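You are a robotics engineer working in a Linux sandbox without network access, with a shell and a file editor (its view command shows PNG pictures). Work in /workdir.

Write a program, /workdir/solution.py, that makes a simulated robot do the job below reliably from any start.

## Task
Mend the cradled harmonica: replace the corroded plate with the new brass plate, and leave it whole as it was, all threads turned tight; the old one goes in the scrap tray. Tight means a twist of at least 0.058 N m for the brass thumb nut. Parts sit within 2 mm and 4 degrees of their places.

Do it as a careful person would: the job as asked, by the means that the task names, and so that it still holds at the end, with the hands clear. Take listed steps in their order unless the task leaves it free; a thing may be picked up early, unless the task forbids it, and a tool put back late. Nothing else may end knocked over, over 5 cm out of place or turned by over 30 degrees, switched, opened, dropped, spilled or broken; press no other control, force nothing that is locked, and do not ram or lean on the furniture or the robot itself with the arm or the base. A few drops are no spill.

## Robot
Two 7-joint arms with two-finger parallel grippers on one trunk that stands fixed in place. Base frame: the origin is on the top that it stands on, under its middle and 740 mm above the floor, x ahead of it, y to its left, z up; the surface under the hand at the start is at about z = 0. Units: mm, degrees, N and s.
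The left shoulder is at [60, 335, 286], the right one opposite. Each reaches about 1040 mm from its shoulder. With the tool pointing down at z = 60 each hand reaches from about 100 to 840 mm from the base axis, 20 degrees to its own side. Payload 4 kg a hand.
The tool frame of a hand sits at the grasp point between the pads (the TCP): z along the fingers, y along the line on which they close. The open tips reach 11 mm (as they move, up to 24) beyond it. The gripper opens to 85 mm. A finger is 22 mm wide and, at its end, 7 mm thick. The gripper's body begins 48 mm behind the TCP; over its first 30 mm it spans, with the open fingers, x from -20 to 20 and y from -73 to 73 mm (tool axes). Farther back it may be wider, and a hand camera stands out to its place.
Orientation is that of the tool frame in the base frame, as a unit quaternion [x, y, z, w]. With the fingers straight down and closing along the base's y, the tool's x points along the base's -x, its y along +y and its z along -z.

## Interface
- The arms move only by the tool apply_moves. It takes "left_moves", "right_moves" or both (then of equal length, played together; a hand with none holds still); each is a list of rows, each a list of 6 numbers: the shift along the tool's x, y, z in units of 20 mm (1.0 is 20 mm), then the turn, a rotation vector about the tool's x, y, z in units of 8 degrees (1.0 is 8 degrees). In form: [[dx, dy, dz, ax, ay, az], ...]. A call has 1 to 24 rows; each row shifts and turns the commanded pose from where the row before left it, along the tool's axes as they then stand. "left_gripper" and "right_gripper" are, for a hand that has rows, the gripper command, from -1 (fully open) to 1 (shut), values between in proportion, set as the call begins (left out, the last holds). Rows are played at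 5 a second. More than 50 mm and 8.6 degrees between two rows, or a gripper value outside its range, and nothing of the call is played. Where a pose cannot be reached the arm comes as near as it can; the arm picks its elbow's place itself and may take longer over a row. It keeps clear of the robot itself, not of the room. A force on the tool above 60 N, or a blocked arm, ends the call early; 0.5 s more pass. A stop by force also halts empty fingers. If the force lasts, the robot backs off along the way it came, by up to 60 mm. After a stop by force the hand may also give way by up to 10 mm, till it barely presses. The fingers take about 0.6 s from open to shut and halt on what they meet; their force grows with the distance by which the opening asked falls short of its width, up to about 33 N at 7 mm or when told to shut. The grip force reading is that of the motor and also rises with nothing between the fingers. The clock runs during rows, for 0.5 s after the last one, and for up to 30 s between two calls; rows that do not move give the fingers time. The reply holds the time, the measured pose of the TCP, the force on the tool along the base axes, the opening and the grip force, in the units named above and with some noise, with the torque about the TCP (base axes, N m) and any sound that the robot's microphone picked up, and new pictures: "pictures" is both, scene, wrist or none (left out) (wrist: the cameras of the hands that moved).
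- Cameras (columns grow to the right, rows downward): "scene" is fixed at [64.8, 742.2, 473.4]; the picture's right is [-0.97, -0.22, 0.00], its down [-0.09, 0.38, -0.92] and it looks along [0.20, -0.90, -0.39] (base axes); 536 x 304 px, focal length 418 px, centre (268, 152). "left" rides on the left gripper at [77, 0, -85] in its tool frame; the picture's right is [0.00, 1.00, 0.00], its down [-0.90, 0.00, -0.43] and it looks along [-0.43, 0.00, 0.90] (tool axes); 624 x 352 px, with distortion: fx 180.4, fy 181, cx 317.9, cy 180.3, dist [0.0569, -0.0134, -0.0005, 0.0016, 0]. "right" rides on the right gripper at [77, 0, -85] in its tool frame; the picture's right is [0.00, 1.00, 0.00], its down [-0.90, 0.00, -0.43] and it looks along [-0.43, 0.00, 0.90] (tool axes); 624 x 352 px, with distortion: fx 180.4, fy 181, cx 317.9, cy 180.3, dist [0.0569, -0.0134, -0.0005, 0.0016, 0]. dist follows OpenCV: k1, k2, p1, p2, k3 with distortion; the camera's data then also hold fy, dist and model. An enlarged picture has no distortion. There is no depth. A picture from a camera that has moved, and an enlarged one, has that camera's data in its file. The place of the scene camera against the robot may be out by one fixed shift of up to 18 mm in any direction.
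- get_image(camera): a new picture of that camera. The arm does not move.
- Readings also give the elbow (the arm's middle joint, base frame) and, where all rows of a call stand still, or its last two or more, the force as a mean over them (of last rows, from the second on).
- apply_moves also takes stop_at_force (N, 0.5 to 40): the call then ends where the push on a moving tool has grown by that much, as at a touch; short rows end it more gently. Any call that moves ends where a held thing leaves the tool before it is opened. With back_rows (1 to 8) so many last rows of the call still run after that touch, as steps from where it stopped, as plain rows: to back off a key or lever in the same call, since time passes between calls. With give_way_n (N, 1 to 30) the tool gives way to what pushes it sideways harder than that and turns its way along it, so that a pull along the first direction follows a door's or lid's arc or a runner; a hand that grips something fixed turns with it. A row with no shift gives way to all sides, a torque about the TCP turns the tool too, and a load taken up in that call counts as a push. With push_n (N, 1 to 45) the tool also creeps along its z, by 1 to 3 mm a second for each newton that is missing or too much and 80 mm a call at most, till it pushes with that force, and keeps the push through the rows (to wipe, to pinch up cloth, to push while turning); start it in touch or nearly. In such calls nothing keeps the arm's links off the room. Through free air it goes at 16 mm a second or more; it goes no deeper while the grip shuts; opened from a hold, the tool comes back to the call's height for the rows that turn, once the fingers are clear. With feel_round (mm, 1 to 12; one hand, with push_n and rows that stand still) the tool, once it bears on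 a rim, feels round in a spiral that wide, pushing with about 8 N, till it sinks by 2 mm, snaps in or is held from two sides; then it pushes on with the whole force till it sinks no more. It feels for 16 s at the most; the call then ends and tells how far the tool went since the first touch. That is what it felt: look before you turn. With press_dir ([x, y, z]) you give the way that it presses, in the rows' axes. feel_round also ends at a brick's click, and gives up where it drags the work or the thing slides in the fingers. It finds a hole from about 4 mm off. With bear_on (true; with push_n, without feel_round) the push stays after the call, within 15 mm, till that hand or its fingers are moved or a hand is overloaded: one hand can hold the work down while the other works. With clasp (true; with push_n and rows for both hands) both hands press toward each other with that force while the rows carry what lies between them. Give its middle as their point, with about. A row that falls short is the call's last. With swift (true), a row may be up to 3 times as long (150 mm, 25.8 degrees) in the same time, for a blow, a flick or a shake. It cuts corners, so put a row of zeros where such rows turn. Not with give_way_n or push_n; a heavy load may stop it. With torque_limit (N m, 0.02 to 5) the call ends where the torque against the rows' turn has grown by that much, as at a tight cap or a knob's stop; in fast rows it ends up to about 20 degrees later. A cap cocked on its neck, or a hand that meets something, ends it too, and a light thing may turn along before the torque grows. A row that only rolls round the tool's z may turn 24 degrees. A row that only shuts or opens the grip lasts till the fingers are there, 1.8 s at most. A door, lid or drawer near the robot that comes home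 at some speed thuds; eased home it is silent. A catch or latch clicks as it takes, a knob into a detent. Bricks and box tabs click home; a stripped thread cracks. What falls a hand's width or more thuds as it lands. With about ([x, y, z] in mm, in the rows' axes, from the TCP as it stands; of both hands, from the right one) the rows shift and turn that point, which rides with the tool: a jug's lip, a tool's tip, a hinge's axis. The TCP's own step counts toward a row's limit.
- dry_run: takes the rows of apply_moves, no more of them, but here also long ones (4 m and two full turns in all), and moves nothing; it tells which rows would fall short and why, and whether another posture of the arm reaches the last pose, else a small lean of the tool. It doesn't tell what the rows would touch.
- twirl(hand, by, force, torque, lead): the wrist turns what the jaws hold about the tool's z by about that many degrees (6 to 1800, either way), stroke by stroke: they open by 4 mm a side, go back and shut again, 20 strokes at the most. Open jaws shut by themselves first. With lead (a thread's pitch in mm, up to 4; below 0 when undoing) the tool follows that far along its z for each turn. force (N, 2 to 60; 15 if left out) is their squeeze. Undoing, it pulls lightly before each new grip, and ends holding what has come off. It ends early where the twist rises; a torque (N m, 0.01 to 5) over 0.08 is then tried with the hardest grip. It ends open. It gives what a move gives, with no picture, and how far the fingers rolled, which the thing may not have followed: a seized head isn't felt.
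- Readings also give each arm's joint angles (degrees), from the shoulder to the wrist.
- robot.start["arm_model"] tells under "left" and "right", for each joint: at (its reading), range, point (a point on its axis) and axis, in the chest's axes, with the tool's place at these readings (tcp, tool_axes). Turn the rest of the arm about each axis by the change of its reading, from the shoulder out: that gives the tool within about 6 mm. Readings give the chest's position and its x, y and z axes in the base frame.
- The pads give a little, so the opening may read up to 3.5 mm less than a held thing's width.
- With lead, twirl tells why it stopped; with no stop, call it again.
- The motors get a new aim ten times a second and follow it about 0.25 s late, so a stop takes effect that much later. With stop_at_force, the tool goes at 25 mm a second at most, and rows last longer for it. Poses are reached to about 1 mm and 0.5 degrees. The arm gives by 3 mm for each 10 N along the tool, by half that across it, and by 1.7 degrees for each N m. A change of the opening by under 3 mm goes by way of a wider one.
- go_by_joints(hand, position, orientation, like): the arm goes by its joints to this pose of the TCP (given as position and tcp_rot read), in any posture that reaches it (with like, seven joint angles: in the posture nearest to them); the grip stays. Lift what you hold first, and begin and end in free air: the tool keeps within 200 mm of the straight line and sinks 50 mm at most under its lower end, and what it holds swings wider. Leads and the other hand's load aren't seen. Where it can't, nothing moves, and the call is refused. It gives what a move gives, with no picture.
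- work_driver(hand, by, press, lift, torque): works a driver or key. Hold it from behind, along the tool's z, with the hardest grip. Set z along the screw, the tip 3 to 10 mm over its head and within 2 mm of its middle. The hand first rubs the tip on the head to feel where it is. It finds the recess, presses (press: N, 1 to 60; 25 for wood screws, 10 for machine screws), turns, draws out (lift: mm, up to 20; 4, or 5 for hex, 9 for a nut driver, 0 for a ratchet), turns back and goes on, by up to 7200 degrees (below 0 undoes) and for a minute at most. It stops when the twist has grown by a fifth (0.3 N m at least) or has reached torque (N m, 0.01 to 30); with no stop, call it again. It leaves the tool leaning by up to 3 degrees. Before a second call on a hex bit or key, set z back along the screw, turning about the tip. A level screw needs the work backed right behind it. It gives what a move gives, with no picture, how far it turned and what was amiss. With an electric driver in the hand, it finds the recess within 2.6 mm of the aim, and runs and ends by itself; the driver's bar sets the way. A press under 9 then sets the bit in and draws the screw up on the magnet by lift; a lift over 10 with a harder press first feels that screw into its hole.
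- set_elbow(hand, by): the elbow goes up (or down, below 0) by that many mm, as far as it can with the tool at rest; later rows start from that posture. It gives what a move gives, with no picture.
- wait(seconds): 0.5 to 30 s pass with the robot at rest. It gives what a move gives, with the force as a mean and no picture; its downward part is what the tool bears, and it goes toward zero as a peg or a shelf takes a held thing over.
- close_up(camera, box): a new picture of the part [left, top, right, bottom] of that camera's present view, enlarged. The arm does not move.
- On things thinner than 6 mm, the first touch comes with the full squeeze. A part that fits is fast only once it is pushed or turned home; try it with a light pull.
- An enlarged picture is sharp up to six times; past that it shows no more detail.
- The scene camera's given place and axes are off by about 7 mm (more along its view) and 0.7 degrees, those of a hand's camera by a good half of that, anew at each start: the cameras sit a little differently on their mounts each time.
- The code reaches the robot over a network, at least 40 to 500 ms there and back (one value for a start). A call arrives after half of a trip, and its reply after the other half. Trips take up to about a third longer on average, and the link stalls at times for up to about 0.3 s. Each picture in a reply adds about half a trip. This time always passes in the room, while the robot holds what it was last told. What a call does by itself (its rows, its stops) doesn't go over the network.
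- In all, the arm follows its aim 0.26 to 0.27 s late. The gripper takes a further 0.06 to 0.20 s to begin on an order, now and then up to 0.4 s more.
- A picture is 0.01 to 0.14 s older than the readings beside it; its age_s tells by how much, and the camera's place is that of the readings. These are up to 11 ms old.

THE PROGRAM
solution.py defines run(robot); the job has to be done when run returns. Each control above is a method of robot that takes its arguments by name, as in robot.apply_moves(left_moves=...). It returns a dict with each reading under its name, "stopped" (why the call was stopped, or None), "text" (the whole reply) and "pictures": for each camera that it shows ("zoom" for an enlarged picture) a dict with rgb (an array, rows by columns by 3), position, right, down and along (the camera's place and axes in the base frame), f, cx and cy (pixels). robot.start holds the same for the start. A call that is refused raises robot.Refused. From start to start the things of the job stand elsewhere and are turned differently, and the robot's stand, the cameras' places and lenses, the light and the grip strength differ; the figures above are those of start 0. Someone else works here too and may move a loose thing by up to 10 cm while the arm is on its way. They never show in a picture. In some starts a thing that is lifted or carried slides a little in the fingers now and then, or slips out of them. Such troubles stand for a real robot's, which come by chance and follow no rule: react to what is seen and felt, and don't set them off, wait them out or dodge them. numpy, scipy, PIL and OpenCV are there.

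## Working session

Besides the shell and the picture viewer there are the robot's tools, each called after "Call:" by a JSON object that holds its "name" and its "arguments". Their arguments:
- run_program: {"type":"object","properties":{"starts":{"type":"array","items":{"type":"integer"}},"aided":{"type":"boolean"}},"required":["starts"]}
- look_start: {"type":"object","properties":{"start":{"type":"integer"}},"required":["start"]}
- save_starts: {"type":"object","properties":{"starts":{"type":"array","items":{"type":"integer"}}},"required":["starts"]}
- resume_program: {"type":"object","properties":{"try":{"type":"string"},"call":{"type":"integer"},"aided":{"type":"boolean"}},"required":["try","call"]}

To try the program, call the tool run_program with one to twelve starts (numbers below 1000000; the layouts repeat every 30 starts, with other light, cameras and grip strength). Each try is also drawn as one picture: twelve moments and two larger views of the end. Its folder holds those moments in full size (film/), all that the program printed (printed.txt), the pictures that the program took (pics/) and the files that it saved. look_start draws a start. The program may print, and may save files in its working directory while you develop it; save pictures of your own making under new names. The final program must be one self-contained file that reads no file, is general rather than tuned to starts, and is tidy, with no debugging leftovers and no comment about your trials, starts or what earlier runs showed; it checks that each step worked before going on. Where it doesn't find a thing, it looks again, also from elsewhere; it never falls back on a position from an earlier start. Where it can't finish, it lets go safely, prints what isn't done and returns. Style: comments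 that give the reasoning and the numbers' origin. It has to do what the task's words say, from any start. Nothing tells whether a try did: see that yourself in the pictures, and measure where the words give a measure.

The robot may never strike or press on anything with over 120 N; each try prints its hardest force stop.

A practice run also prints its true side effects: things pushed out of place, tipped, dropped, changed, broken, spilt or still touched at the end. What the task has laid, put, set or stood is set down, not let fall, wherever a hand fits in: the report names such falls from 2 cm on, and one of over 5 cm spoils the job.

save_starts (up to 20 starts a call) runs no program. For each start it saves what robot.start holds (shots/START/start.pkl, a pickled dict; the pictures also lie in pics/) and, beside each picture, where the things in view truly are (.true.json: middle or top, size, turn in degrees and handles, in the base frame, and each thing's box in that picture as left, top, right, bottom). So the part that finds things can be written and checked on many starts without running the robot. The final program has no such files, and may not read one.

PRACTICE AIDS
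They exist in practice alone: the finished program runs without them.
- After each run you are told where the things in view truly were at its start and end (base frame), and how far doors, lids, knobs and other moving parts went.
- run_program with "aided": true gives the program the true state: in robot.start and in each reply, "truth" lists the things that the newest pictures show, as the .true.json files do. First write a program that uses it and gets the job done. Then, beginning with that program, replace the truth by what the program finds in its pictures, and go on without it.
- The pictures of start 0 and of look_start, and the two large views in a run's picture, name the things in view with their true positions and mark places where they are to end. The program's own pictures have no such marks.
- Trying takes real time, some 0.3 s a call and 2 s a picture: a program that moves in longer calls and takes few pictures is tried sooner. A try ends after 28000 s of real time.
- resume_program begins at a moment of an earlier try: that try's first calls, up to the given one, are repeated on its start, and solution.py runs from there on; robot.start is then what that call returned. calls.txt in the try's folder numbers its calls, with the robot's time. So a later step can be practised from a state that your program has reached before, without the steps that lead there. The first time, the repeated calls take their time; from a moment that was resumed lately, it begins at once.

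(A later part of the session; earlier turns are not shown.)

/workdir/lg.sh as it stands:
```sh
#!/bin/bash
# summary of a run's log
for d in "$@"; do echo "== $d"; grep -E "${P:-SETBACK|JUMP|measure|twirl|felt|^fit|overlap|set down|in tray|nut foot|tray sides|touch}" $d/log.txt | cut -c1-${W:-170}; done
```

Call:
{"name": "run_program", "arguments": {"starts": [60,61,62,63,64,65,66,67,68,69,70,71], "aided": true}}

```text
start 60: the program ran to its end; ended at 1121 s after 637 calls; force stops 0; side effects: none; picture: runs/055_start60/film.png
truly, at the start (base frame, mm): brass plate middle [212.0, -120.0, 18.0], turned -90.0 degrees; wooden comb middle [217.0, 95.0, 33.0], turned -90.0 degrees; silver plate middle [217.0, 95.0, 39.0], turned -90.0 degrees; top cover middle [217.0, 95.0, 43.0], turned -90.0 degrees; brass thumb nut middle [217.0, 168.0, 47.0], turned -90.0 degrees; brass thumb nut middle [217.0, 22.0, 47.0], turned -90.0 degrees; corroded plate middle [217.0, 95.0, 28.0], turned -90.0 degrees; harp scrap top [317.0, -115.0, 13.0], turned -90.0 degrees; harmonica leaflet middle [505.0, 90.0, 133.0], turned -97.0 degrees; red plug middle [459.0, 469.0, 6.0], turned -90.0 degrees; red plug middle [459.0, 514.0, 6.0], turned -90.0 degrees; red patch lead middle [362.0, 492.0, 3.0]; scrap tray middle [317.0, -115.0, 19.0], turned -90.0 degrees; blue plug middle [459.0, -278.0, 6.0], turned -90.0 degrees; repair board middle [262.0, 95.0, 13.0], turned -90.0 degrees; blue plug middle [459.0, -323.0, 6.0], turned -90.0 degrees
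truly, at the end (base frame, mm): brass plate middle [217.0, 94.0, 28.0], turned -90.0 degrees; wooden comb middle [217.0, 94.0, 33.0], turned -90.0 degrees; silver plate middle [217.0, 94.0, 39.0], turned -90.0 degrees; top cover middle [217.0, 94.0, 43.0], turned -90.0 degrees; brass thumb nut middle [217.0, 167.0, 47.0], turned -87.0 degrees; brass thumb nut middle [217.0, 21.0, 47.0], turned -92.0 degrees; corroded plate middle [317.0, -119.0, 14.0], turned -90.0 degrees; harp scrap top [317.0, -115.0, 13.0], turned -90.0 degrees; scrap tray middle [317.0, -115.0, 19.0], turned -90.0 degrees; blue patch lead middle [362.0, -301.0, 3.0]; harmonica leaflet middle [505.0, 90.0, 133.0], turned -97.0 degrees; blue plug middle [459.0, -278.0, 6.0], turned -90.0 degrees; trackball ball middle [214.0, -299.0, 31.0], turned 101.0 degrees; red t-shirt middle [347.0, 683.0, 48.0]; small white dish middle [214.0, -299.0, 10.0], turned -79.0 degrees; lower cover middle [217.0, 94.0, 34.0], turned -90.0 degrees
The harmonica is mended and the corroded plate is in the tray.

start 61: the program ran to its end; ended at 1215 s after 585 calls; force stops 0; side effects: none; picture: runs/055_start61/film.png
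truly, at the start (base frame, mm): brass plate middle [212.0, -120.0, 18.0], turned -90.0 degrees; wooden comb middle [217.0, 95.0, 33.0], turned -90.0 degrees; silver plate middle [217.0, 95.0, 39.0], turned -90.0 degrees; top cover middle [217.0, 95.0, 43.0], turned -90.0 degrees; brass thumb nut middle [217.0, 168.0, 47.0], turned -90.0 degrees; brass thumb nut middle [217.0, 22.0, 47.0], turned -90.0 degrees; corroded plate middle [217.0, 95.0, 28.0], turned -90.0 degrees; harp scrap top [308.0, -48.0, 13.0], turned 98.0 degrees; harmonica leaflet middle [482.0, 27.0, 133.0], turned -89.0 degrees; red plug middle [459.0, 468.0, 6.0], turned -90.0 degrees; red plug middle [459.0, 514.0, 6.0], turned -90.0 degrees; scrap tray middle [308.0, -48.0, 19.0], turned 98.0 degrees; blue plug middle [459.0, -278.0, 6.0], turned -90.0 degrees; red patch lead middle [362.0, 492.0, 3.0]; blue plug middle [459.0, -324.0, 6.0], turned -90.0 degrees; blue patch lead middle [362.0, -301.0, 3.0]
truly, at the end (base frame, mm): brass plate middle [217.0, 94.0, 28.0], turned -90.0 degrees; wooden comb middle [217.0, 94.0, 33.0], turned -90.0 degrees; silver plate middle [217.0, 93.0, 39.0], turned -90.0 degrees; top cover middle [217.0, 94.0, 43.0], turned -90.0 degrees; brass thumb nut middle [217.0, 167.0, 47.0], turned -85.0 degrees; brass thumb nut middle [217.0, 21.0, 47.0], turned -89.0 degrees; corroded plate middle [305.0, -48.0, 14.0], turned -82.0 degrees; harp scrap top [307.0, -49.0, 13.0], turned 98.0 degrees; harmonica leaflet middle [482.0, 27.0, 133.0], turned -89.0 degrees; scrap tray middle [307.0, -49.0, 19.0], turned 98.0 degrees; lower cover middle [217.0, 94.0, 34.0], turned -90.0 degrees; repair board middle [262.0, 94.0, 13.0], turned -90.0 degrees; red t-shirt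 middle [347.0, 683.0, 48.0]; trackball ball middle [244.0, -289.0, 31.0], turned 88.0 degrees; white tub middle [325.0, 675.0, 43.0], turned -90.0 degrees; blue patch lead middle [362.0, -301.0, 3.0]
The harmonica is mended and the corroded plate is in the tray.

start 62: the program ran to its end; ended at 1149 s after 649 calls; force stops 0; side effects: none; picture: runs/055_start62/film.png
truly, at the start (base frame, mm): brass plate middle [262.0, -170.0, 18.0], turned -90.0 degrees; wooden comb middle [267.0, 45.0, 33.0], turned -90.0 degrees; silver plate middle [267.0, 45.0, 39.0], turned -90.0 degrees; top cover middle [267.0, 45.0, 43.0], turned -90.0 degrees; brass thumb nut middle [267.0, 118.0, 47.0], turned -90.0 degrees; brass thumb nut middle [267.0, -28.0, 47.0], turned -90.0 degrees; corroded plate middle [267.0, 45.0, 28.0], turned -90.0 degrees; harp scrap top [166.0, -181.0, 4.0], turned -96.0 degrees; harmonica leaflet middle [556.0, 17.0, 133.0], turned -97.0 degrees; blue plug middle [509.0, -328.0, 6.0], turned -90.0 degrees; blue plug middle [509.0, -373.0, 6.0], turned -90.0 degrees; blue patch lead middle [412.0, -351.0, 3.0]; repair board middle [312.0, 45.0, 13.0], turned -90.0 degrees; trackball ball middle [276.0, -366.0, 31.0], turned 95.0 degrees; small white dish middle [276.0, -366.0, 10.0], turned -85.0 degrees; red plug middle [509.0, 419.0, 6.0], turned -90.0 degrees
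truly, at the end (base frame, mm): brass plate middle [268.0, 44.0, 28.0], turned -90.0 degrees; wooden comb middle [267.0, 44.0, 33.0], turned -90.0 degrees; silver plate middle [267.0, 44.0, 39.0], turned -90.0 degrees; top cover middle [268.0, 44.0, 43.0], turned -90.0 degrees; brass thumb nut middle [267.0, 117.0, 47.0], turned -87.0 degrees; brass thumb nut middle [268.0, -29.0, 47.0], turned -87.0 degrees; corroded plate middle [167.0, -180.0, 5.0], turned -96.0 degrees; harp scrap top [167.0, -181.0, 4.0], turned -96.0 degrees; lower cover middle [267.0, 44.0, 34.0], turned -90.0 degrees; scrap tray middle [167.0, -181.0, 10.0], turned -96.0 degrees; repair board middle [312.0, 44.0, 13.0], turned -90.0 degrees; red t-shirt middle [397.0, 633.0, 48.0]; white tub middle [375.0, 625.0, 43.0], turned -90.0 degrees; trackball ball middle [276.0, -366.0, 31.0], turned 95.0 degrees; harmonica leaflet middle [556.0, 17.0, 133.0], turned -97.0 degrees; small white dish middle [276.0, -366.0, 10.0], turned -85.0 degrees
The harmonica is mended and the corroded plate is in the tray.

start 63: the program ran to its end; ended at 2054 s after 1116 calls; force stops 0; side effects: none; picture: runs/055_start63/film.png
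truly, at the start (base frame, mm): brass plate middle [212.0, -120.0, 18.0], turned -90.0 degrees; wooden comb middle [217.0, 95.0, 33.0], turned -90.0 degrees; silver plate middle [217.0, 95.0, 39.0], turned -90.0 degrees; top cover middle [217.0, 95.0, 43.0], turned -90.0 degrees; brass thumb nut middle [217.0, 168.0, 47.0], turned -90.0 degrees; brass thumb nut middle [217.0, 22.0, 47.0], turned -90.0 degrees; corroded plate middle [217.0, 95.0, 28.0], turned -90.0 degrees; harp scrap top [317.0, -115.0, 13.0], turned -90.0 degrees; harmonica leaflet middle [514.0, 189.0, 133.0], turned -86.0 degrees; scrap tray middle [317.0, -115.0, 19.0], turned -90.0 degrees; blue plug middle [459.0, -278.0, 6.0], turned -90.0 degrees; blue patch lead middle [362.0, -301.0, 3.0]; blue plug middle [459.0, -323.0, 6.0], turned -90.0 degrees; red plug middle [459.0, 469.0, 6.0], turned -90.0 degrees; red plug middle [459.0, 514.0, 6.0], turned -90.0 degrees; small white dish middle [209.0, -282.0, 10.0], turned -97.0 degrees
truly, at the end (base frame, mm): brass plate middle [217.0, 95.0, 28.0], turned -90.0 degrees; wooden comb middle [217.0, 95.0, 33.0], turned -90.0 degrees; silver plate middle [217.0, 95.0, 39.0], turned -90.0 degrees; top cover middle [217.0, 95.0, 43.0], turned -90.0 degrees; brass thumb nut middle [217.0, 168.0, 47.0], turned -94.0 degrees; brass thumb nut middle [217.0, 22.0, 47.0], turned -83.0 degrees; corroded plate middle [316.0, -118.0, 14.0], turned -88.0 degrees; harp scrap top [316.0, -115.0, 13.0], turned -90.0 degrees; scrap tray middle [316.0, -115.0, 19.0], turned -90.0 degrees; blue patch lead middle [362.0, -301.0, 3.0]; trackball ball middle [209.0, -282.0, 31.0], turned 83.0 degrees; blue plug middle [459.0, -278.0, 6.0], turned -90.0 degrees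; small white dish middle [209.0, -282.0, 10.0], turned -97.0 degrees; red t-shirt middle [347.0, 683.0, 48.0]; blue plug middle [459.0, -323.0, 6.0], turned -90.0 degrees; lower cover middle [217.0, 95.0, 34.0], turned -90.0 degrees
corroded plate: it slipped out of the fingers
corroded plate: the fingers don't get down beside the corroded plate
right nut: the fingers missed the right nut
left nut: it slipped out of the fingers
The harmonica is mended and the corroded plate is in the tray.

start 64: the program ran to its end; ended at 1387 s after 761 calls; force stops 0; side effects: none; picture: runs/055_start64/film.png
truly, at the start (base frame, mm): brass plate middle [212.0, -120.0, 18.0], turned -90.0 degrees; wooden comb middle [217.0, 95.0, 33.0], turned -90.0 degrees; top cover middle [217.0, 95.0, 43.0], turned -90.0 degrees; harp scrap top [317.0, -115.0, 13.0], turned -90.0 degrees; harmonica leaflet middle [503.0, -17.0, 133.0], turned -87.0 degrees; red plug middle [459.0, 468.0, 6.0], turned -90.0 degrees; scrap tray middle [317.0, -115.0, 19.0], turned -90.0 degrees; red plug middle [459.0, 514.0, 6.0], turned -90.0 degrees; repair board middle [262.0, 95.0, 13.0], turned -90.0 degrees; red patch lead middle [362.0, 492.0, 3.0]; blue plug middle [459.0, -278.0, 6.0], turned -90.0 degrees; blue plug middle [459.0, -324.0, 6.0], turned -90.0 degrees; blue patch lead middle [362.0, -301.0, 3.0]; trackball ball middle [222.0, -296.0, 31.0], turned 90.0 degrees
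truly, at the end (base frame, mm): brass plate middle [217.0, 94.0, 28.0], turned -90.0 degrees; wooden comb middle [218.0, 94.0, 33.0], turned -90.0 degrees; silver plate middle [218.0, 94.0, 39.0], turned -90.0 degrees; top cover middle [217.0, 94.0, 43.0], turned -90.0 degrees; brass thumb nut middle [217.0, 167.0, 47.0], turned -48.0 degrees; brass thumb nut middle [217.0, 21.0, 47.0], turned -90.0 degrees; corroded plate middle [322.0, -117.0, 14.0], turned -89.0 degrees; harp scrap top [319.0, -116.0, 13.0], turned -90.0 degrees; scrap tray middle [319.0, -116.0, 19.0], turned -90.0 degrees; harmonica leaflet middle [503.0, -17.0, 133.0], turned -87.0 degrees; blue patch lead middle [362.0, -301.0, 3.0]; trackball ball middle [222.0, -296.0, 31.0], turned 90.0 degrees; blue plug middle [459.0, -278.0, 6.0], turned -90.0 degrees; small white dish middle [222.0, -296.0, 10.0], turned -90.0 degrees; red t-shirt middle [347.0, 683.0, 48.0]; blue plug middle [459.0, -324.0, 6.0], turned -90.0 degrees
silver plate: the silver plate has slid in the fingers
left nut: it slipped out of the fingers
The harmonica is mended and the corroded plate is in the tray.

start 65: the program ran to its end; ended at 3695 s after 2119 calls; force stops 0; side effects: none; picture: runs/055_start65/film.png
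truly, at the start (base frame, mm): brass plate middle [262.0, -220.0, 18.0], turned -90.0 degrees; wooden comb middle [267.0, -5.0, 33.0], turned -90.0 degrees; silver plate middle [267.0, -5.0, 39.0], turned -90.0 degrees; top cover middle [267.0, -5.0, 43.0], turned -90.0 degrees; brass thumb nut middle [267.0, 68.0, 47.0], turned -90.0 degrees; brass thumb nut middle [267.0, -78.0, 47.0], turned -90.0 degrees; corroded plate middle [267.0, -5.0, 28.0], turned -90.0 degrees; harp scrap top [367.0, -215.0, 13.0], turned -90.0 degrees; harmonica leaflet middle [548.0, -74.0, 133.0], turned -88.0 degrees; blue plug middle [509.0, -378.0, 6.0], turned -90.0 degrees; scrap tray middle [367.0, -215.0, 19.0], turned -90.0 degrees; blue patch lead middle [412.0, -401.0, 3.0]; blue plug middle [509.0, -423.0, 6.0], turned -90.0 degrees; trackball ball middle [283.0, -398.0, 31.0], turned 93.0 degrees; small white dish middle [283.0, -398.0, 10.0], turned -87.0 degrees; repair board middle [312.0, -5.0, 13.0], turned -90.0 degrees
truly, at the end (base frame, mm): brass plate middle [267.0, -5.0, 28.0], turned -90.0 degrees; wooden comb middle [266.0, -5.0, 34.0], turned -90.0 degrees; silver plate middle [266.0, -5.0, 39.0], turned -90.0 degrees; top cover middle [376.0, 42.0, 12.0], turned -90.0 degrees; brass thumb nut middle [266.0, 117.0, 15.0], turned 157.0 degrees; brass thumb nut middle [267.0, -116.0, 15.0], turned 157.0 degrees; corroded plate middle [368.0, -218.0, 14.0], turned -91.0 degrees; harp scrap top [367.0, -215.0, 13.0], turned -90.0 degrees; repair board middle [312.0, -5.0, 13.0], turned -90.0 degrees; lower cover middle [267.0, -5.0, 34.0], turned -90.0 degrees; harmonica leaflet middle [548.0, -74.0, 133.0], turned -88.0 degrees; scrap tray middle [367.0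, -215.0, 19.0], turned -90.0 degrees; red t-shirt middle [397.0, 583.0, 48.0]; white tub middle [375.0, 575.0, 43.0], turned -90.0 degrees; red plug middle [509.0, 369.0, 6.0], turned -90.0 degrees; red patch lead middle [412.0, 392.0, 3.0]
top cover: it slipped out of the fingers
top cover: the top cover can't be got straight into the hand
top cover: the top cover can't be got straight into the hand
top cover: the top cover can't be got straight into the hand
top cover: the top cover can't be got straight into the hand
top cover: the top cover can't be got straight into the hand
Stopped: six tries with the top cover failed. Not done: put on the top cover, tighten the right nut, tighten the left nut, check on the corroded plate

start 66: the program ran to its end; ended at 1300 s after 584 calls; force stops 0; side effects: none; picture: runs/055_start66/film.png
truly, at the start (base frame, mm): brass plate middle [212.0, -120.0, 18.0], turned -90.0 degrees; wooden comb middle [217.0, 95.0, 33.0], turned -90.0 degrees; top cover middle [217.0, 95.0, 43.0], turned -90.0 degrees; corroded plate middle [217.0, 95.0, 28.0], turned -90.0 degrees; harp scrap top [317.0, -115.0, 13.0], turned -90.0 degrees; harmonica leaflet middle [512.0, 150.0, 133.0], turned -88.0 degrees; scrap tray middle [317.0, -115.0, 19.0], turned -90.0 degrees; blue plug middle [459.0, -278.0, 6.0], turned -90.0 degrees; blue patch lead middle [362.0, -301.0, 3.0]; blue plug middle [459.0, -323.0, 6.0], turned -90.0 degrees; red plug middle [459.0, 469.0, 6.0], turned -90.0 degrees; red plug middle [459.0, 514.0, 6.0], turned -90.0 degrees; red patch lead middle [362.0, 492.0, 3.0]; trackball ball middle [196.0, -287.0, 31.0], turned 83.0 degrees; small white dish middle [196.0, -287.0, 10.0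], turned -97.0 degrees; repair board middle [262.0, 95.0, 13.0], turned -90.0 degrees
truly, at the end (base frame, mm): brass plate middle [217.0, 93.0, 28.0], turned -90.0 degrees; wooden comb middle [217.0, 94.0, 33.0], turned -90.0 degrees; silver plate middle [217.0, 94.0, 39.0], turned -90.0 degrees; top cover middle [218.0, 94.0, 43.0], turned -90.0 degrees; brass thumb nut middle [217.0, 167.0, 47.0], turned -86.0 degrees; brass thumb nut middle [217.0, 21.0, 47.0], turned -110.0 degrees; corroded plate middle [317.0, -117.0, 14.0], turned -90.0 degrees; harp scrap top [317.0, -116.0, 13.0], turned -90.0 degrees; scrap tray middle [317.0, -116.0, 19.0], turned -90.0 degrees; blue patch lead middle [362.0, -301.0, 3.0]; blue plug middle [459.0, -278.0, 6.0], turned -90.0 degrees; trackball ball middle [196.0, -287.0, 31.0], turned 83.0 degrees; red t-shirt middle [347.0, 683.0, 48.0]; small white dish middle [196.0, -287.0, 10.0], turned -97.0 degrees; blue plug middle [459.0, -323.0, 6.0], turned -90.0 degrees; repair board middle [262.0, 94.0, 13.0], turned -90.0 degrees
The harmonica is mended and the corroded plate is in the tray.

start 67: the program ran to its end; ended at 1393 s after 706 calls; force stops 0; side effects: none; picture: runs/055_start67/film.png
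truly, at the start (base frame, mm): brass plate middle [212.0, -120.0, 18.0], turned -90.0 degrees; wooden comb middle [217.0, 95.0, 33.0], turned -90.0 degrees; top cover middle [217.0, 95.0, 43.0], turned -90.0 degrees; harp scrap top [317.0, -115.0, 13.0], turned -90.0 degrees; harmonica leaflet middle [497.0, -13.0, 133.0], turned -91.0 degrees; scrap tray middle [317.0, -115.0, 19.0], turned -90.0 degrees; red plug middle [459.0, 468.0, 6.0], turned -90.0 degrees; blue plug middle [459.0, -278.0, 6.0], turned -90.0 degrees; red plug middle [459.0, 514.0, 6.0], turned -90.0 degrees; blue patch lead middle [362.0, -301.0, 3.0]; blue plug middle [459.0, -324.0, 6.0], turned -90.0 degrees; red patch lead middle [362.0, 492.0, 3.0]; repair board middle [262.0, 95.0, 13.0], turned -90.0 degrees; trackball ball middle [177.0, -302.0, 31.0], turned 107.0 degrees; small white dish middle [177.0, -302.0, 10.0], turned -73.0 degrees; red t-shirt middle [347.0, 683.0, 48.0]
truly, at the end (base frame, mm): brass plate middle [218.0, 96.0, 28.0], turned -90.0 degrees; wooden comb middle [218.0, 96.0, 33.0], turned -90.0 degrees; silver plate middle [218.0, 97.0, 39.0], turned -90.0 degrees; top cover middle [218.0, 97.0, 43.0], turned -90.0 degrees; brass thumb nut middle [217.0, 169.0, 47.0], turned -92.0 degrees; brass thumb nut middle [217.0, 23.0, 47.0], turned -88.0 degrees; corroded plate middle [316.0, -117.0, 14.0], turned -91.0 degrees; harp scrap top [317.0, -114.0, 13.0], turned -90.0 degrees; scrap tray middle [317.0, -114.0, 19.0], turned -90.0 degrees; harmonica leaflet middle [497.0, -13.0, 133.0], turned -91.0 degrees; blue patch lead middle [362.0, -301.0, 3.0]; blue plug middle [459.0, -278.0, 6.0], turned -90.0 degrees; red t-shirt middle [347.0, 683.0, 48.0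]; trackball ball middle [177.0, -302.0, 31.0], turned 107.0 degrees; blue plug middle [459.0, -324.0, 6.0], turned -90.0 degrees; repair board middle [262.0, 96.0, 13.0], turned -90.0 degrees
The harmonica is mended and the corroded plate is in the tray.

start 68: the program ran to its end; ended at 1295 s after 655 calls; force stops 0; side effects: none; picture: runs/055_start68/film.png
truly, at the start (base frame, mm): brass plate middle [262.0, -70.0, 18.0], turned -90.0 degrees; wooden comb middle [267.0, 145.0, 33.0], turned -90.0 degrees; silver plate middle [267.0, 145.0, 39.0], turned -90.0 degrees; top cover middle [267.0, 145.0, 43.0], turned -90.0 degrees; brass thumb nut middle [267.0, 218.0, 47.0], turned -90.0 degrees; brass thumb nut middle [267.0, 72.0, 47.0], turned -90.0 degrees; corroded plate middle [267.0, 145.0, 28.0], turned -90.0 degrees; harp scrap top [367.0, -65.0, 13.0], turned -90.0 degrees; scrap tray middle [367.0, -65.0, 19.0], turned -90.0 degrees; harmonica leaflet middle [550.0, 86.0, 133.0], turned -91.0 degrees; lower cover middle [267.0, 145.0, 34.0], turned -90.0 degrees; repair board middle [312.0, 145.0, 13.0], turned -90.0 degrees; red plug middle [509.0, 519.0, 6.0], turned -90.0 degrees; red patch lead middle [412.0, 542.0, 3.0]; trackball ball middle [262.0, -248.0, 31.0], turned 62.0 degrees; blue patch lead middle [412.0, -251.0, 3.0]
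truly, at the end (base frame, mm): brass plate middle [268.0, 145.0, 28.0], turned -90.0 degrees; wooden comb middle [267.0, 145.0, 33.0], turned -90.0 degrees; silver plate middle [268.0, 144.0, 39.0], turned -90.0 degrees; top cover middle [267.0, 144.0, 43.0], turned -90.0 degrees; brass thumb nut middle [267.0, 218.0, 47.0], turned -84.0 degrees; brass thumb nut middle [267.0, 72.0, 47.0], turned -92.0 degrees; corroded plate middle [363.0, -67.0, 14.0], turned -90.0 degrees; harp scrap top [365.0, -65.0, 13.0], turned -90.0 degrees; scrap tray middle [365.0, -65.0, 19.0], turned -90.0 degrees; harmonica leaflet middle [550.0, 86.0, 133.0], turned -91.0 degrees; blue patch lead middle [412.0, -251.0, 3.0]; blue plug middle [509.0, -228.0, 6.0], turned -90.0 degrees; trackball ball middle [262.0, -248.0, 31.0], turned 62.0 degrees; small white dish middle [262.0, -248.0, 10.0], turned -118.0 degrees; lower cover middle [267.0, 145.0, 34.0], turned -90.0 degrees; repair board middle [312.0, 145.0, 13.0], turned -90.0 degrees
top cover: it slipped out of the fingers
corroded plate: it slipped out of the fingers
The harmonica is mended and the corroded plate is in the tray.

start 69: the program ran to its end; ended at 1197 s after 639 calls; force stops 0; side effects: none; picture: runs/055_start69/film.png
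truly, at the start (base frame, mm): brass plate middle [212.0, -120.0, 18.0], turned -90.0 degrees; wooden comb middle [217.0, 95.0, 33.0], turned -90.0 degrees; silver plate middle [217.0, 95.0, 39.0], turned -90.0 degrees; top cover middle [217.0, 95.0, 43.0], turned -90.0 degrees; brass thumb nut middle [217.0, 168.0, 47.0], turned -90.0 degrees; brass thumb nut middle [217.0, 22.0, 47.0], turned -90.0 degrees; corroded plate middle [217.0, 95.0, 28.0], turned -90.0 degrees; harp scrap top [317.0, -115.0, 13.0], turned -90.0 degrees; harmonica leaflet middle [500.0, 95.0, 133.0], turned -90.0 degrees; scrap tray middle [317.0, -115.0, 19.0], turned -90.0 degrees; red plug middle [459.0, 468.0, 6.0], turned -90.0 degrees; red plug middle [459.0, 514.0, 6.0], turned -90.0 degrees; red patch lead middle [362.0, 492.0, 3.0]; blue plug middle [459.0, -278.0, 6.0], turned -90.0 degrees; blue patch lead middle [362.0, -301.0, 3.0]; trackball ball middle [177.0, -297.0, 31.0], turned 94.0 degrees
truly, at the end (base frame, mm): brass plate middle [217.0, 96.0, 28.0], turned -90.0 degrees; wooden comb middle [217.0, 95.0, 33.0], turned -90.0 degrees; silver plate middle [217.0, 96.0, 39.0], turned -90.0 degrees; top cover middle [217.0, 96.0, 43.0], turned -90.0 degrees; brass thumb nut middle [217.0, 169.0, 47.0], turned -92.0 degrees; brass thumb nut middle [217.0, 23.0, 47.0], turned -90.0 degrees; corroded plate middle [313.0, -118.0, 14.0], turned -89.0 degrees; harp scrap top [315.0, -115.0, 13.0], turned -90.0 degrees; scrap tray middle [315.0, -115.0, 19.0], turned -90.0 degrees; harmonica leaflet middle [500.0, 95.0, 133.0], turned -90.0 degrees; blue patch lead middle [362.0, -301.0, 3.0]; blue plug middle [459.0, -278.0, 6.0], turned -90.0 degrees; red t-shirt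 middle [347.0, 683.0, 48.0]; trackball ball middle [177.0, -297.0, 31.0], turned 94.0 degrees; repair board middle [262.0, 95.0, 13.0], turned -90.0 degrees; blue plug middle [459.0, -324.0, 6.0], turned -90.0 degrees
The harmonica is mended and the corroded plate is in the tray.

start 70: the program ran to its end; ended at 1125 s after 563 calls; force stops 0; side effects: none; picture: runs/055_start70/film.png
truly, at the start (base frame, mm): brass plate middle [212.0, -120.0, 18.0], turned -90.0 degrees; wooden comb middle [217.0, 95.0, 33.0], turned -90.0 degrees; silver plate middle [217.0, 95.0, 39.0], turned -90.0 degrees; top cover middle [217.0, 95.0, 43.0], turned -90.0 degrees; brass thumb nut middle [217.0, 168.0, 47.0], turned -90.0 degrees; brass thumb nut middle [217.0, 22.0, 47.0], turned -90.0 degrees; corroded plate middle [217.0, 95.0, 28.0], turned -90.0 degrees; harp scrap top [317.0, -115.0, 13.0], turned -90.0 degrees; harmonica leaflet middle [483.0, 93.0, 133.0], turned -91.0 degrees; scrap tray middle [317.0, -115.0, 19.0], turned -90.0 degrees; red plug middle [459.0, 469.0, 6.0], turned -90.0 degrees; red plug middle [459.0, 514.0, 6.0], turned -90.0 degrees; red patch lead middle [362.0, 492.0, 3.0]; repair board middle [262.0, 95.0, 13.0], turned -90.0 degrees; blue plug middle [459.0, -278.0, 6.0], turned -90.0 degrees; blue patch lead middle [362.0, -301.0, 3.0]
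truly, at the end (base frame, mm): brass plate middle [217.0, 96.0, 28.0], turned -90.0 degrees; wooden comb middle [218.0, 96.0, 33.0], turned -90.0 degrees; silver plate middle [218.0, 96.0, 39.0], turned -90.0 degrees; top cover middle [218.0, 96.0, 43.0], turned -90.0 degrees; brass thumb nut middle [217.0, 169.0, 47.0], turned -86.0 degrees; brass thumb nut middle [218.0, 23.0, 47.0], turned -92.0 degrees; corroded plate middle [316.0, -118.0, 14.0], turned -90.0 degrees; harp scrap top [317.0, -115.0, 13.0], turned -90.0 degrees; scrap tray middle [317.0, -115.0, 19.0], turned -90.0 degrees; harmonica leaflet middle [483.0, 93.0, 133.0], turned -91.0 degrees; blue patch lead middle [362.0, -301.0, 3.0]; blue plug middle [459.0, -278.0, 6.0], turned -90.0 degrees; trackball ball middle [203.0, -306.0, 31.0], turned 104.0 degrees; red t-shirt middle [347.0, 683.0, 48.0]; blue plug middle [459.0, -323.0, 6.0], turned -90.0 degrees; repair board middle [262.0, 95.0, 13.0], turned -90.0 degrees
The harmonica is mended and the corroded plate is in the tray.

start 71: the program ran to its end; ended at 1254 s after 680 calls; force stops 0; side effects: none; picture: runs/055_start71/film.png
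truly, at the start (base frame, mm): brass plate middle [212.0, -120.0, 18.0], turned -90.0 degrees; wooden comb middle [217.0, 95.0, 33.0], turned -90.0 degrees; silver plate middle [217.0, 95.0, 39.0], turned -90.0 degrees; top cover middle [217.0, 95.0, 43.0], turned -90.0 degrees; brass thumb nut middle [217.0, 168.0, 47.0], turned -90.0 degrees; brass thumb nut middle [217.0, 22.0, 47.0], turned -90.0 degrees; corroded plate middle [217.0, 95.0, 28.0], turned -90.0 degrees; harp scrap top [317.0, -115.0, 13.0], turned -90.0 degrees; harmonica leaflet middle [478.0, 81.0, 133.0], turned -91.0 degrees; scrap tray middle [317.0, -115.0, 19.0], turned -90.0 degrees; blue plug middle [459.0, -278.0, 6.0], turned -90.0 degrees; red plug middle [459.0, 469.0, 6.0], turned -90.0 degrees; blue patch lead middle [362.0, -301.0, 3.0]; blue plug middle [459.0, -323.0, 6.0], turned -90.0 degrees; red plug middle [459.0, 514.0, 6.0], turned -90.0 degrees; trackball ball middle [242.0, -304.0, 31.0], turned 69.0 degrees
truly, at the end (base frame, mm): brass plate middle [217.0, 96.0, 28.0], turned -90.0 degrees; wooden comb middle [218.0, 96.0, 33.0], turned -90.0 degrees; silver plate middle [218.0, 97.0, 39.0], turned -90.0 degrees; top cover middle [218.0, 97.0, 43.0], turned -90.0 degrees; brass thumb nut middle [217.0, 169.0, 47.0], turned -88.0 degrees; brass thumb nut middle [218.0, 23.0, 47.0], turned -92.0 degrees; corroded plate middle [315.0, -118.0, 14.0], turned -91.0 degrees; harp scrap top [316.0, -114.0, 13.0], turned -90.0 degrees; scrap tray middle [316.0, -114.0, 19.0], turned -90.0 degrees; harmonica leaflet middle [478.0, 81.0, 133.0], turned -91.0 degrees; trackball ball middle [242.0, -304.0, 31.0], turned 69.0 degrees; blue patch lead middle [362.0, -301.0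, 3.0]; blue plug middle [459.0, -278.0, 6.0], turned -90.0 degrees; small white dish middle [242.0, -304.0, 10.0], turned -111.0 degrees; red t-shirt middle [347.0, 683.0, 48.0]; lower cover middle [218.0, 96.0, 34.0], turned -90.0 degrees
The harmonica is mended and the corroded plate is in the tray.
```

```bash
cd /workdir; P="SETBACK|JUMP|RAKE|TOPPLE|^measure top|^TRUE" W=190 ./lg.sh runs/055_start65 | awk '/SETBACK/{f=1} f' | head -40
```

```text
SETBACK install top cover it slipped out of the fingers
TRUE topc [291, 7, 21] y-90 t124 z[8, 34] | woodc [266, -4, 34] y-90 t0 z[29, 39]
measure top cover [267.05  -3.88  39.07] 90.285 -0.326 span 145.998 dots [0.81 0.07]
measure top cover [266.82  -4.05  38.46] 90.33 -0.104 span 145.926 dots [0.8  0.03]
measure top cover [266.83  -4.07  39.13] 90.27 0.223 span 145.818 dots [0.98 0.05]
measure top cover [266.88  -4.1   39.08] 90.257 -0.029 span 146.167 dots [0.81 0.02]
measure top cover [266.75  -4.14  39.05] 90.257 -0.155 span 145.853 dots [0.97 0.05]
measure top cover [266.93  -4.01  39.47] 90.236 -0.213 span 145.69 dots [0.8  0.06]
measure top cover [266.9   -4.16  39.06] 90.115 -0.095 span 145.98 dots [0.82 0.03]
JUMP top cover [291.0, 7.0, 21.0] -> topc [299, 3, 12] y-90 t180 z[9, 15] call 562 hand [296.9  95.2  33.1]
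JUMP top cover [299.0, 3.0, 12.0] -> topc [299, -5, 13] y-90 t179 z[9, 17] call 563 hand [296.9  83.9  32.9]
JUMP top cover [299.0, -5.0, 13.0] -> topc [299, -18, 12] y-90 t180 z[9, 15] call 564 hand [297.2  71.7  33.5]
JUMP top cover [299.0, -18.0, 12.0] -> topc [299, -30, 12] y-90 t180 z[9, 15] call 565 hand [297.   59.1  33.3]
TOPPLE top cover [1. 0. 0.]
TRUE topc [299, -35, 12] y-90 t180 z[9, 15]
measure top cover [298.5  -34.98   8.74] 89.828 -0.275 span 146.059 dots [0.06 0.05]
JUMP top cover [299.0, -34.0, 12.0] -> topc [300, -23, 12] y-89 t180 z[9, 15] call 605 hand [ 308.9 -115.    33.1]
JUMP top cover [300.0, -23.0, 12.0] -> topc [301, -13, 12] y-88 t180 z[9, 15] call 606 hand [ 314.  -104.5   33.1]
JUMP top cover [301.0, -13.0, 12.0] -> topc [302, -3, 12] y-87 t180 z[9, 15] call 607 hand [319.9 -94.1  33. ]
JUMP top cover [302.0, -3.0, 12.0] -> topc [304, 7, 12] y-86 t180 z[9, 15] call 608 hand [325.5 -84.3  33.2]
JUMP top cover [304.0, 7.0, 12.0] -> topc [304, 15, 12] y-85 t180 z[9, 15] call 609 hand [330.2 -75.5  33.1]
RAKE
TRUE brasn [266, 117, 14] y157 t0 z[9, 20] | brasn [267, -115, 14] y157 t0 z[9, 20] | brasp [267, -5, 28] y-90 t0 z[27, 28] | corrp [368, -218, 14] y-91 t0 z[13, 14] | lowec [267, -5, 34] y-
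measure top cover [304.29  15.53   9.61] 95.357 0.057 span 145.694 dots [0.07 0.05]
JUMP top cover [305.0, 13.0, 12.0] -> topc [305, 3, 12] y-87 t180 z[9, 15] call 639 hand [307.4  96.   33.1]
JUMP top cover [305.0, 3.0, 12.0] -> topc [306, -6, 12] y-90 t180 z[9, 15] call 640 hand [313.1  85.7  33.1]
JUMP top cover [306.0, -6.0, 12.0] -> topc [306, -17, 12] y-92 t180 z[9, 15] call 641 hand [318.1  75.3  33.1]
JUMP top cover [306.0, -17.0, 12.0] -> topc [306, -27, 12] y-94 t180 z[9, 15] call 642 hand [324.   65.   33.1]
JUMP top cover [306.0, -27.0, 12.0] -> topc [306, -35, 12] y-95 t180 z[9, 15] call 643 hand [329.3  56.1  33.1]
RAKE
TRUE topc [306, -35, 12] y-95 t180 z[9, 15]
measure top cover [305.64 -34.73   8.93] 84.617 -0.101 span 146.147 dots [0.04 0.05]
JUMP top cover [306.0, -33.0, 12.0] -> topc [306, -22, 12] y-93 t180 z[9, 15] call 672 hand [ 308.  -114.7   33.2]
JUMP top cover [306.0, -22.0, 12.0] -> topc [307, -12, 12] y-90 t180 z[9, 15] call 673 hand [ 314.4 -104.2   33.3]
JUMP top cover [307.0, -12.0, 12.0] -> topc [306, -2, 12] y-87 t180 z[9, 15] call 674 hand [320.  -94.   33.3]
JUMP top cover [306.0, -2.0, 12.0] -> topc [306, 8, 12] y-85 t180 z[9, 15] call 675 hand [326.7 -83.3  33.3]
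JUMP top cover [306.0, 8.0, 12.0] -> topc [306, 15, 12] y-84 t180 z[9, 15] call 676 hand [330.1 -75.6  33.3]
RAKE
TRUE topc [306, 15, 12] y-84 t180 z[9, 15]
measure top cover [306.09  15.13   8.99] 96.229 0.532 span 145.97 dots [0.08 0.04]
```

```bash
cd /workdir; P="SETBACK|JUMP|RAKE|TOPPLE|^measure|overlap|^grasp|^TRUE" W=150 ./lg.sh runs/055_start63 | awk '/SETBACK/{f=1} f' | head -75
```

```text
SETBACK scrap corroded plate it slipped out of the fingers
TRUE corrp [237, 48, 26] y-73 t14 z[16, 36]
measure corroded plate [236.09  47.3   24.44] 106.946 4.29 span 146.072 dots [0.9  0.07]
overlap 0.0 4.29 -1.329
measure corroded plate [236.08  47.43  24.54] 106.974 4.136 span 145.549 dots [0.9  0.05]
overlap -6.868 39.136 -0.445
measure corroded plate [236.1   47.19  24.88] 106.98 4.147 span 145.864 dots [0.9  0.06]
overlap 60.0 4.147 4.056
grasp corroded plate 23.5 shift [61.11 -0.65 22.76] lean 0
measure corroded plate [238.7   49.15  24.39] 105.795 3.877 span 145.659 dots [0.92 0.05]
overlap 53.132 38.877 3.501
grasp corroded plate 23.3 shift [53.18  0.32 24.87] lean 35
measure corroded plate [239.65  50.53  23.67] 102.126 2.409 span 146.059 dots [0.93 0.06]
overlap -35.0 2.409 -2.523
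measure corroded plate [240.02  50.37  24.1 ] 102.196 2.973 span 145.906 dots [0.95 0.05]
overlap -41.868 37.973 2.175
grasp corroded plate 22.7 shift [-43.08   2.45  25.77] lean 35
measure corroded plate [240.59  50.53  24.27] 101.908 2.372 span 146.096 dots [0.93 0.04]
overlap 60.0 2.372 1.536
measure corroded plate [240.65  50.52  23.76] 102.037 2.613 span 145.959 dots [0.94 0.05]
overlap 53.132 37.613 1.534
grasp corroded plate 22.8 shift [53.13  0.24 26.34] lean 35
measure corroded plate [242.57  50.63  24.25] 100.876 2.16 span 145.969 dots [0.95 0.05]
overlap -60.0 2.16 3.273
grasp corroded plate 23.2 shift [-60.22   0.5   22.63] lean 0
measure corroded plate [243.79  51.39  24.32] 101.883 2.299 span 145.884 dots [0.93 0.05]
overlap -66.868 37.299 3.292
grasp corroded plate 23.3 shift [-67.16   0.1   23.09] lean 35
measure corroded plate [246.37  51.64  23.84] 104.496 2.717 span 145.777 dots [0.91 0.06]
overlap 83.0 2.717 2.446
grasp corroded plate 23.1 shift [83.85  0.6  23.51] lean 0
measure corroded plate [247.18  51.79  23.22] 103.573 2.465 span 145.943 dots [1.01 0.06]
overlap 76.132 37.465 1.845
grasp corroded plate 23.6 shift [75.8   0.9  26.25] lean 35
measure corroded plate [247.74  51.84  22.82] 103.094 2.479 span 145.965 dots [1.01 0.07]
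overlap -83.0 2.479 -7.49
measure corroded plate [247.82  51.9   23.2 ] 103.015 2.008 span 145.854 dots [1.   0.06]
overlap -89.868 37.008 -0.088
measure corroded plate [247.83  51.88  23.07] 102.745 1.78 span 146.101 dots [1.01 0.07]
SETBACK scrap corroded plate the fingers don't get down beside the corroded plate
TRUE corrp [248, 53, 24] y-77 t11 z[17, 31] | lowec [217, 96, 34] y-90 t0 z[21, 48] | scrat [316, -115, 19] y-90 t0 z[9, 29]
measure corroded plate [247.9   51.98  22.74] 102.804 2.165 span 146.042 dots [0.88 0.11]
overlap 0.0 2.165 -2.38
measure corroded plate [247.92  51.86  23.01] 102.895 2.118 span 145.963 dots [1.   0.07]
overlap -6.868 37.118 -2.085
measure corroded plate [248.08  51.86  22.79] 102.669 1.497 span 145.931 dots [1.01 0.08]
overlap 35.0 1.497 -1.303
measure corroded plate [247.81  51.92  22.99] 102.618 2.456 span 146.21 dots [0.92 0.07]
overlap 28.132 37.456 -0.746
measure corroded plate [248.09  51.92  23.47] 102.79 1.462 span 145.755 dots [1.01 0.07]
overlap -35.0 1.462 -1.527
measure corroded plate [248.03  51.9   22.85] 102.554 2.364 span 145.778 dots [1.01 0.07]
overlap -41.868 37.364 2.381
JUMP corroded plate [249.0, 52.0, 24.0] -> corrp [254, 55, 24] y-81 t10 z[18, 29] call 661 hand [258.1   9.6  46.9]
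grasp corroded plate 22.4 shift [-42.34  -0.66  26.12] lean 35
measure corroded plate [253.23  54.5   21.8 ] 99.069 5.612 span 145.94 dots [0.84 0.05]
overlap 0.0 5.612 -2.809
measure corroded plate [253.64  54.36  20.1 ] 98.874 4.495 span 145.662 dots [0.91 0.05]
overlap -6.868 39.495 -3.637
measure corroded plate [253.06  54.34  21.24] 99.286 4.503 span 145.891 dots [0.92 0.06]
overlap 60.0 4.503 -0.226
measure corroded plate [253.27  54.16  20.56] 99.333 4.427 span 146.287 dots [0.93 0.06]
overlap 53.132 39.427 -0.633
measure corroded plate [253.28  54.44  20.35] 99.316 4.563 span 146.114 dots [0.91 0.06]
overlap 85.0 4.563 0.837
measure corroded plate [253.59  54.16  20.16] 99.133 4.546 span 145.868 dots [0.92 0.06]
overlap 78.132 39.546 1.154
grasp corroded plate 30.1 shift [77.5  -0.14 26.38] lean 35
TRUE corrp [254, 55, 61] y-80 t1 z[60, 62] | lowec [217, 96, 34] y-90 t0 z[21, 47] | scrat [317, -115, 19] y-90 t0 z[9, 29]
measure brass plate [ 211.61 -120.87   16.91] 90.073 -0.155 span 145.969 dots [0.73 0.05]
overlap 0.0 0 5.0
grasp brass plate 29.9 shift [-0.33 -0.09 20.3 ] lean 0
TRUE brasp [212, -120, 58] y-90 t0 z[57, 59] | corrp [316, -118, 14] y-88 t0 z[13, 15] | lowec [217, 96, 34] y-90 t0 z[21, 48] | scrat [316, -115, 19]
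TRUE brasp [217, 96, 28] y-90 t0 z[27, 29]
measure comb [270.5   93.38   8.18] 89.959 -0.054 span 145.782 dots [0.66 0.09]
```

```bash
cd /workdir; P="SETBACK|RAKE|TOPPLE|^measure top|overlap|^grasp top|^TRUE|LEFT|set down" W=210 ./lg.sh runs/055_start65 | awk '/SETBACK/{f=1} f' | sed -n 10,75p | cut -c1-200
```

```text
TOPPLE top cover [1. 0. 0.]
TRUE topc [299, -35, 12] y-90 t180 z[9, 15]
measure top cover [298.5  -34.98   8.74] 89.828 -0.275 span 146.059 dots [0.06 0.05]
overlap 0.0 0 -25.075
RAKE
TRUE brasn [266, 117, 14] y157 t0 z[9, 20] | brasn [267, -115, 14] y157 t0 z[9, 20] | brasp [267, -5, 28] y-90 t0 z[27, 28] | corrp [368, -218, 14] y-91 t0 z[13, 14] | lowec [267, -5, 34] y-90 t0 z[21
measure top cover [304.29  15.53   9.61] 95.357 0.057 span 145.694 dots [0.07 0.05]
overlap 0.0 0 -24.975
RAKE
TRUE topc [306, -35, 12] y-95 t180 z[9, 15]
measure top cover [305.64 -34.73   8.93] 84.617 -0.101 span 146.147 dots [0.04 0.05]
overlap 0.0 0 -24.875
RAKE
TRUE topc [306, 15, 12] y-84 t180 z[9, 15]
measure top cover [306.09  15.13   8.99] 96.229 0.532 span 145.97 dots [0.08 0.04]
overlap 0.0 0 -19.475
RAKE
TRUE brasn [267, -116, 14] y157 t0 z[9, 20] | brasp [267, -4, 28] y-90 t0 z[27, 28] | lowec [267, -4, 34] y-90 t0 z[21, 47] | topc [309, -33, 12] y-94 t180 z[9, 15]
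measure top cover [308.99 -34.8    8.45] 85.643 0.028 span 145.931 dots [0.04 0.04]
overlap 0.0 0 -19.075
RAKE
TRUE topc [311, 16, 12] y-86 t180 z[9, 15]
measure top cover [310.43  15.93   9.65] 93.902 -0.587 span 145.955 dots [0.06 0.04]
overlap 0.0 0 -16.875
RAKE
TRUE brasp [267, -5, 28] y-90 t0 z[27, 28] | lowec [267, -5, 34] y-90 t0 z[21, 47] | silvp [266, -5, 39] y-90 t0 z[38, 40] | topc [313, -34, 12] y-95 t180 z[9, 15] | woodc [266, -5, 33] y-90 t0 z[28, 
measure top cover [312.54 -34.45   8.63] 84.68 -0.015 span 146.147 dots [0.04 0.04]
overlap 0.0 0 -4.775
RAKE
TRUE topc [314, 16, 12] y-86 t180 z[9, 15]
measure top cover [314.15  15.89   9.24] 93.917 0.2 span 145.863 dots [0.06 0.04]
overlap 0.0 0 4.125
grasp top cover 28.2 shift [ 0.31  0.03 24.9 ] lean 0
TRUE brasn [266, 117, 15] y157 t0 z[9, 20] | brasn [267, -116, 15] y157 t0 z[9, 20] | brasp [267, -5, 28] y-90 t0 z[27, 29] | corrp [368, -218, 14] y-91 t0 z[13, 15] | lowec [267, -5, 34] y-90 t0 z[21
  #849 t1496 n0 {'swing': 1} LEFT [320.  225.4 215.8] h89.3 F [-0.5 -0.5 -0.3] T [0.0, -0.01, -0.02] w 85.3 g 0.1 J [-53, 38, -24, 130, -45, 67, -21] 
  #851 t1499 n0 {'swing': 1} LEFT [319.9 150.1 188.7] h89.5 F [0.2 0.4 0.4] T [0.0, 0.02, 0.0] w 85.3 g 0.1 J [-44, 44, -28, 137, -60, 53, -11] 
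  #852 t1501 n2 {'left_g': 0.51} LEFT [319.6 150.3 188.7] h89.5 F [-0.4 -0.   0.2] T [-0.04, 0.0, -0.03] w 27.7 g 39.4 J [-44, 44, -28, 137, -60, 53, -12] 
TRUE topc [320, 79, 162] y-90 t160 z[132, 193]
grasp top cover 28.2 shift [ 0.53 -0.   16.09] lean 0.0
  #860 t1512 n2 {'left_g': -1.0} LEFT [319.8 150.3 188.5] h89.7 F [0.  0.1 0.1] T [-0.01, -0.03, -0.02] w 85.0 g 0.0 J [-44, 44, -28, 137, -60, 53, -11] 
  #861 t1513 n0 {'swing': 1} LEFT [320.1 225.9 216.3] h89.8 F [ 0.6  0.2 -0.3] T [-0.03, -0.02, 0.05] w 85.0 g 0.2 J [-53, 38, -24, 130, -46, 67, -21] 
  #862 t1518 n0 {'swing': 1} LEFT [289.6 569.7 339.9] h0.2 F [-0.2  0.1  0.3] T [-0.01, -0.02, 0.01] w 85.0 g 0.0 J [-49, 3, -3, 97, 0, 79, 46] 
set down top cover 8.113
measure top cover [376.86  43.46   8.94] 90.376 0.283 span 145.831 dots [0.04 0.03]
overlap 0.0 0 5.325
grasp top cover 28.2 shift [-0.36  0.46 24.9 ] lean 0
TRUE topc [376, 43, 56] y-90 t179 z[52, 59]
  #890 t1568 n0 {'swing': 1} LEFT [319.9 225.4 215.8] h89.8 F [0.5 0.3 0.7] T [0.03, -0.01, 0.01] w 85.0 g 0.1 J [-53, 38, -23, 130, -46, 67, -21] 
  #892 t1571 n0 {'swing': 1} LEFT [320.  149.8 188.3] h89.9 F [0.4 0.6 0.6] T [0.0, -0.02, -0.03] w 85.0 g 0.1 J [-44, 45, -28, 136, -60, 53, -11] 
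  #893 t1573 n2 {'left_g': 0.51} LEFT [320.4 150.1 188.4] h90.1 F [0.2 0.1 0.2] T [-0.02, -0.02, -0.05] w 28.1 g 39.2 J [-44, 44, -28, 137, -60, 53, -12] 
TRUE topc [320, 79, 163] y-90 t160 z[132, 194]
grasp top cover 27.5 shift [-0.11  0.2  16.96] lean 0.0
  #901 t1584 n2 {'left_g': -1.0} LEFT [320.  150.2 188.9] h90.3 F [ 0.1  0.2 -0.2] T [-0.05, -0.01, 0.04] w 85.1 g 0.1 J [-44, 44, -28, 137, -61, 53, -12] 
  #902 t1586 n0 {'swing': 1} LEFT [320.3 225.6 215.8] h89.7 F [0.4 1.5 0.2] T [0.0, -0.01, 0.02] w 85.1 g 0.0 J [-53, 39, -24, 130, -46, 66, -21] 
  #903 t1590 n0 {'swing': 1} LEFT [290.4 570.2 340.3] h-0.1 F [0.7 0.4 0.1] T [0.01, -0.04, 0.0] w 85.1 g 0.0 J [-49, 3, -3, 97, 0, 79, 46] 
set down top cover 7.141
measure top cover [375.55  44.08   8.54] 89.879 0.309 span 146.243 dots [0.04 0.03]
overlap 0.0 0 5.725
grasp top cover 27.9 shift [ 0.12 -0.65 24.2 ] lean 0
TRUE topc [376, 44, 55] y-90 t180 z[52, 58]
  #931 t1642 n0 {'swing': 1} LEFT [319.9 225.4 215.9] h90.8 F [ 0.5 -0.3 -0.1] T [0.01, 0.03, 0.01] w 85.1 g 0.0 J [-53, 38, -23, 130, -46, 67, -21] 
  #933 t1645 n0 {'swing': 1} LEFT [320.  150.  189.2] h89.3 F [-0.1  0.7  0.5] T [-0.01, -0.01, 0.01] w 85.1 g 0.0 J [-44, 44, -28, 137, -60, 53, -11] 
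  #934 t1648 n2 {'left_g': 0.51} LEFT [320.  150.2 189.1] h89.3 F [0.1 0.  0.2] T [-0.18, -0.18, -0.07] w 28.0 g 39.2 J [-44, 44, -28, 137, -60, 53, -11] 
TRUE topc [320, 79, 163] y-90 t160 z[132, 193]
grasp top cover 27.6 shift [-1.49  0.1  16.08] lean 0.0
  #942 t1659 n2 {'left_g': -1.0} LEFT [320.1 150.1 189. ] h89.3 F [0.2 0.1 0.1] T [0.0, 0.01, 0.01] w 85.0 g 0.1 J [-44, 44, -28, 137, -60, 53, -11] 
```

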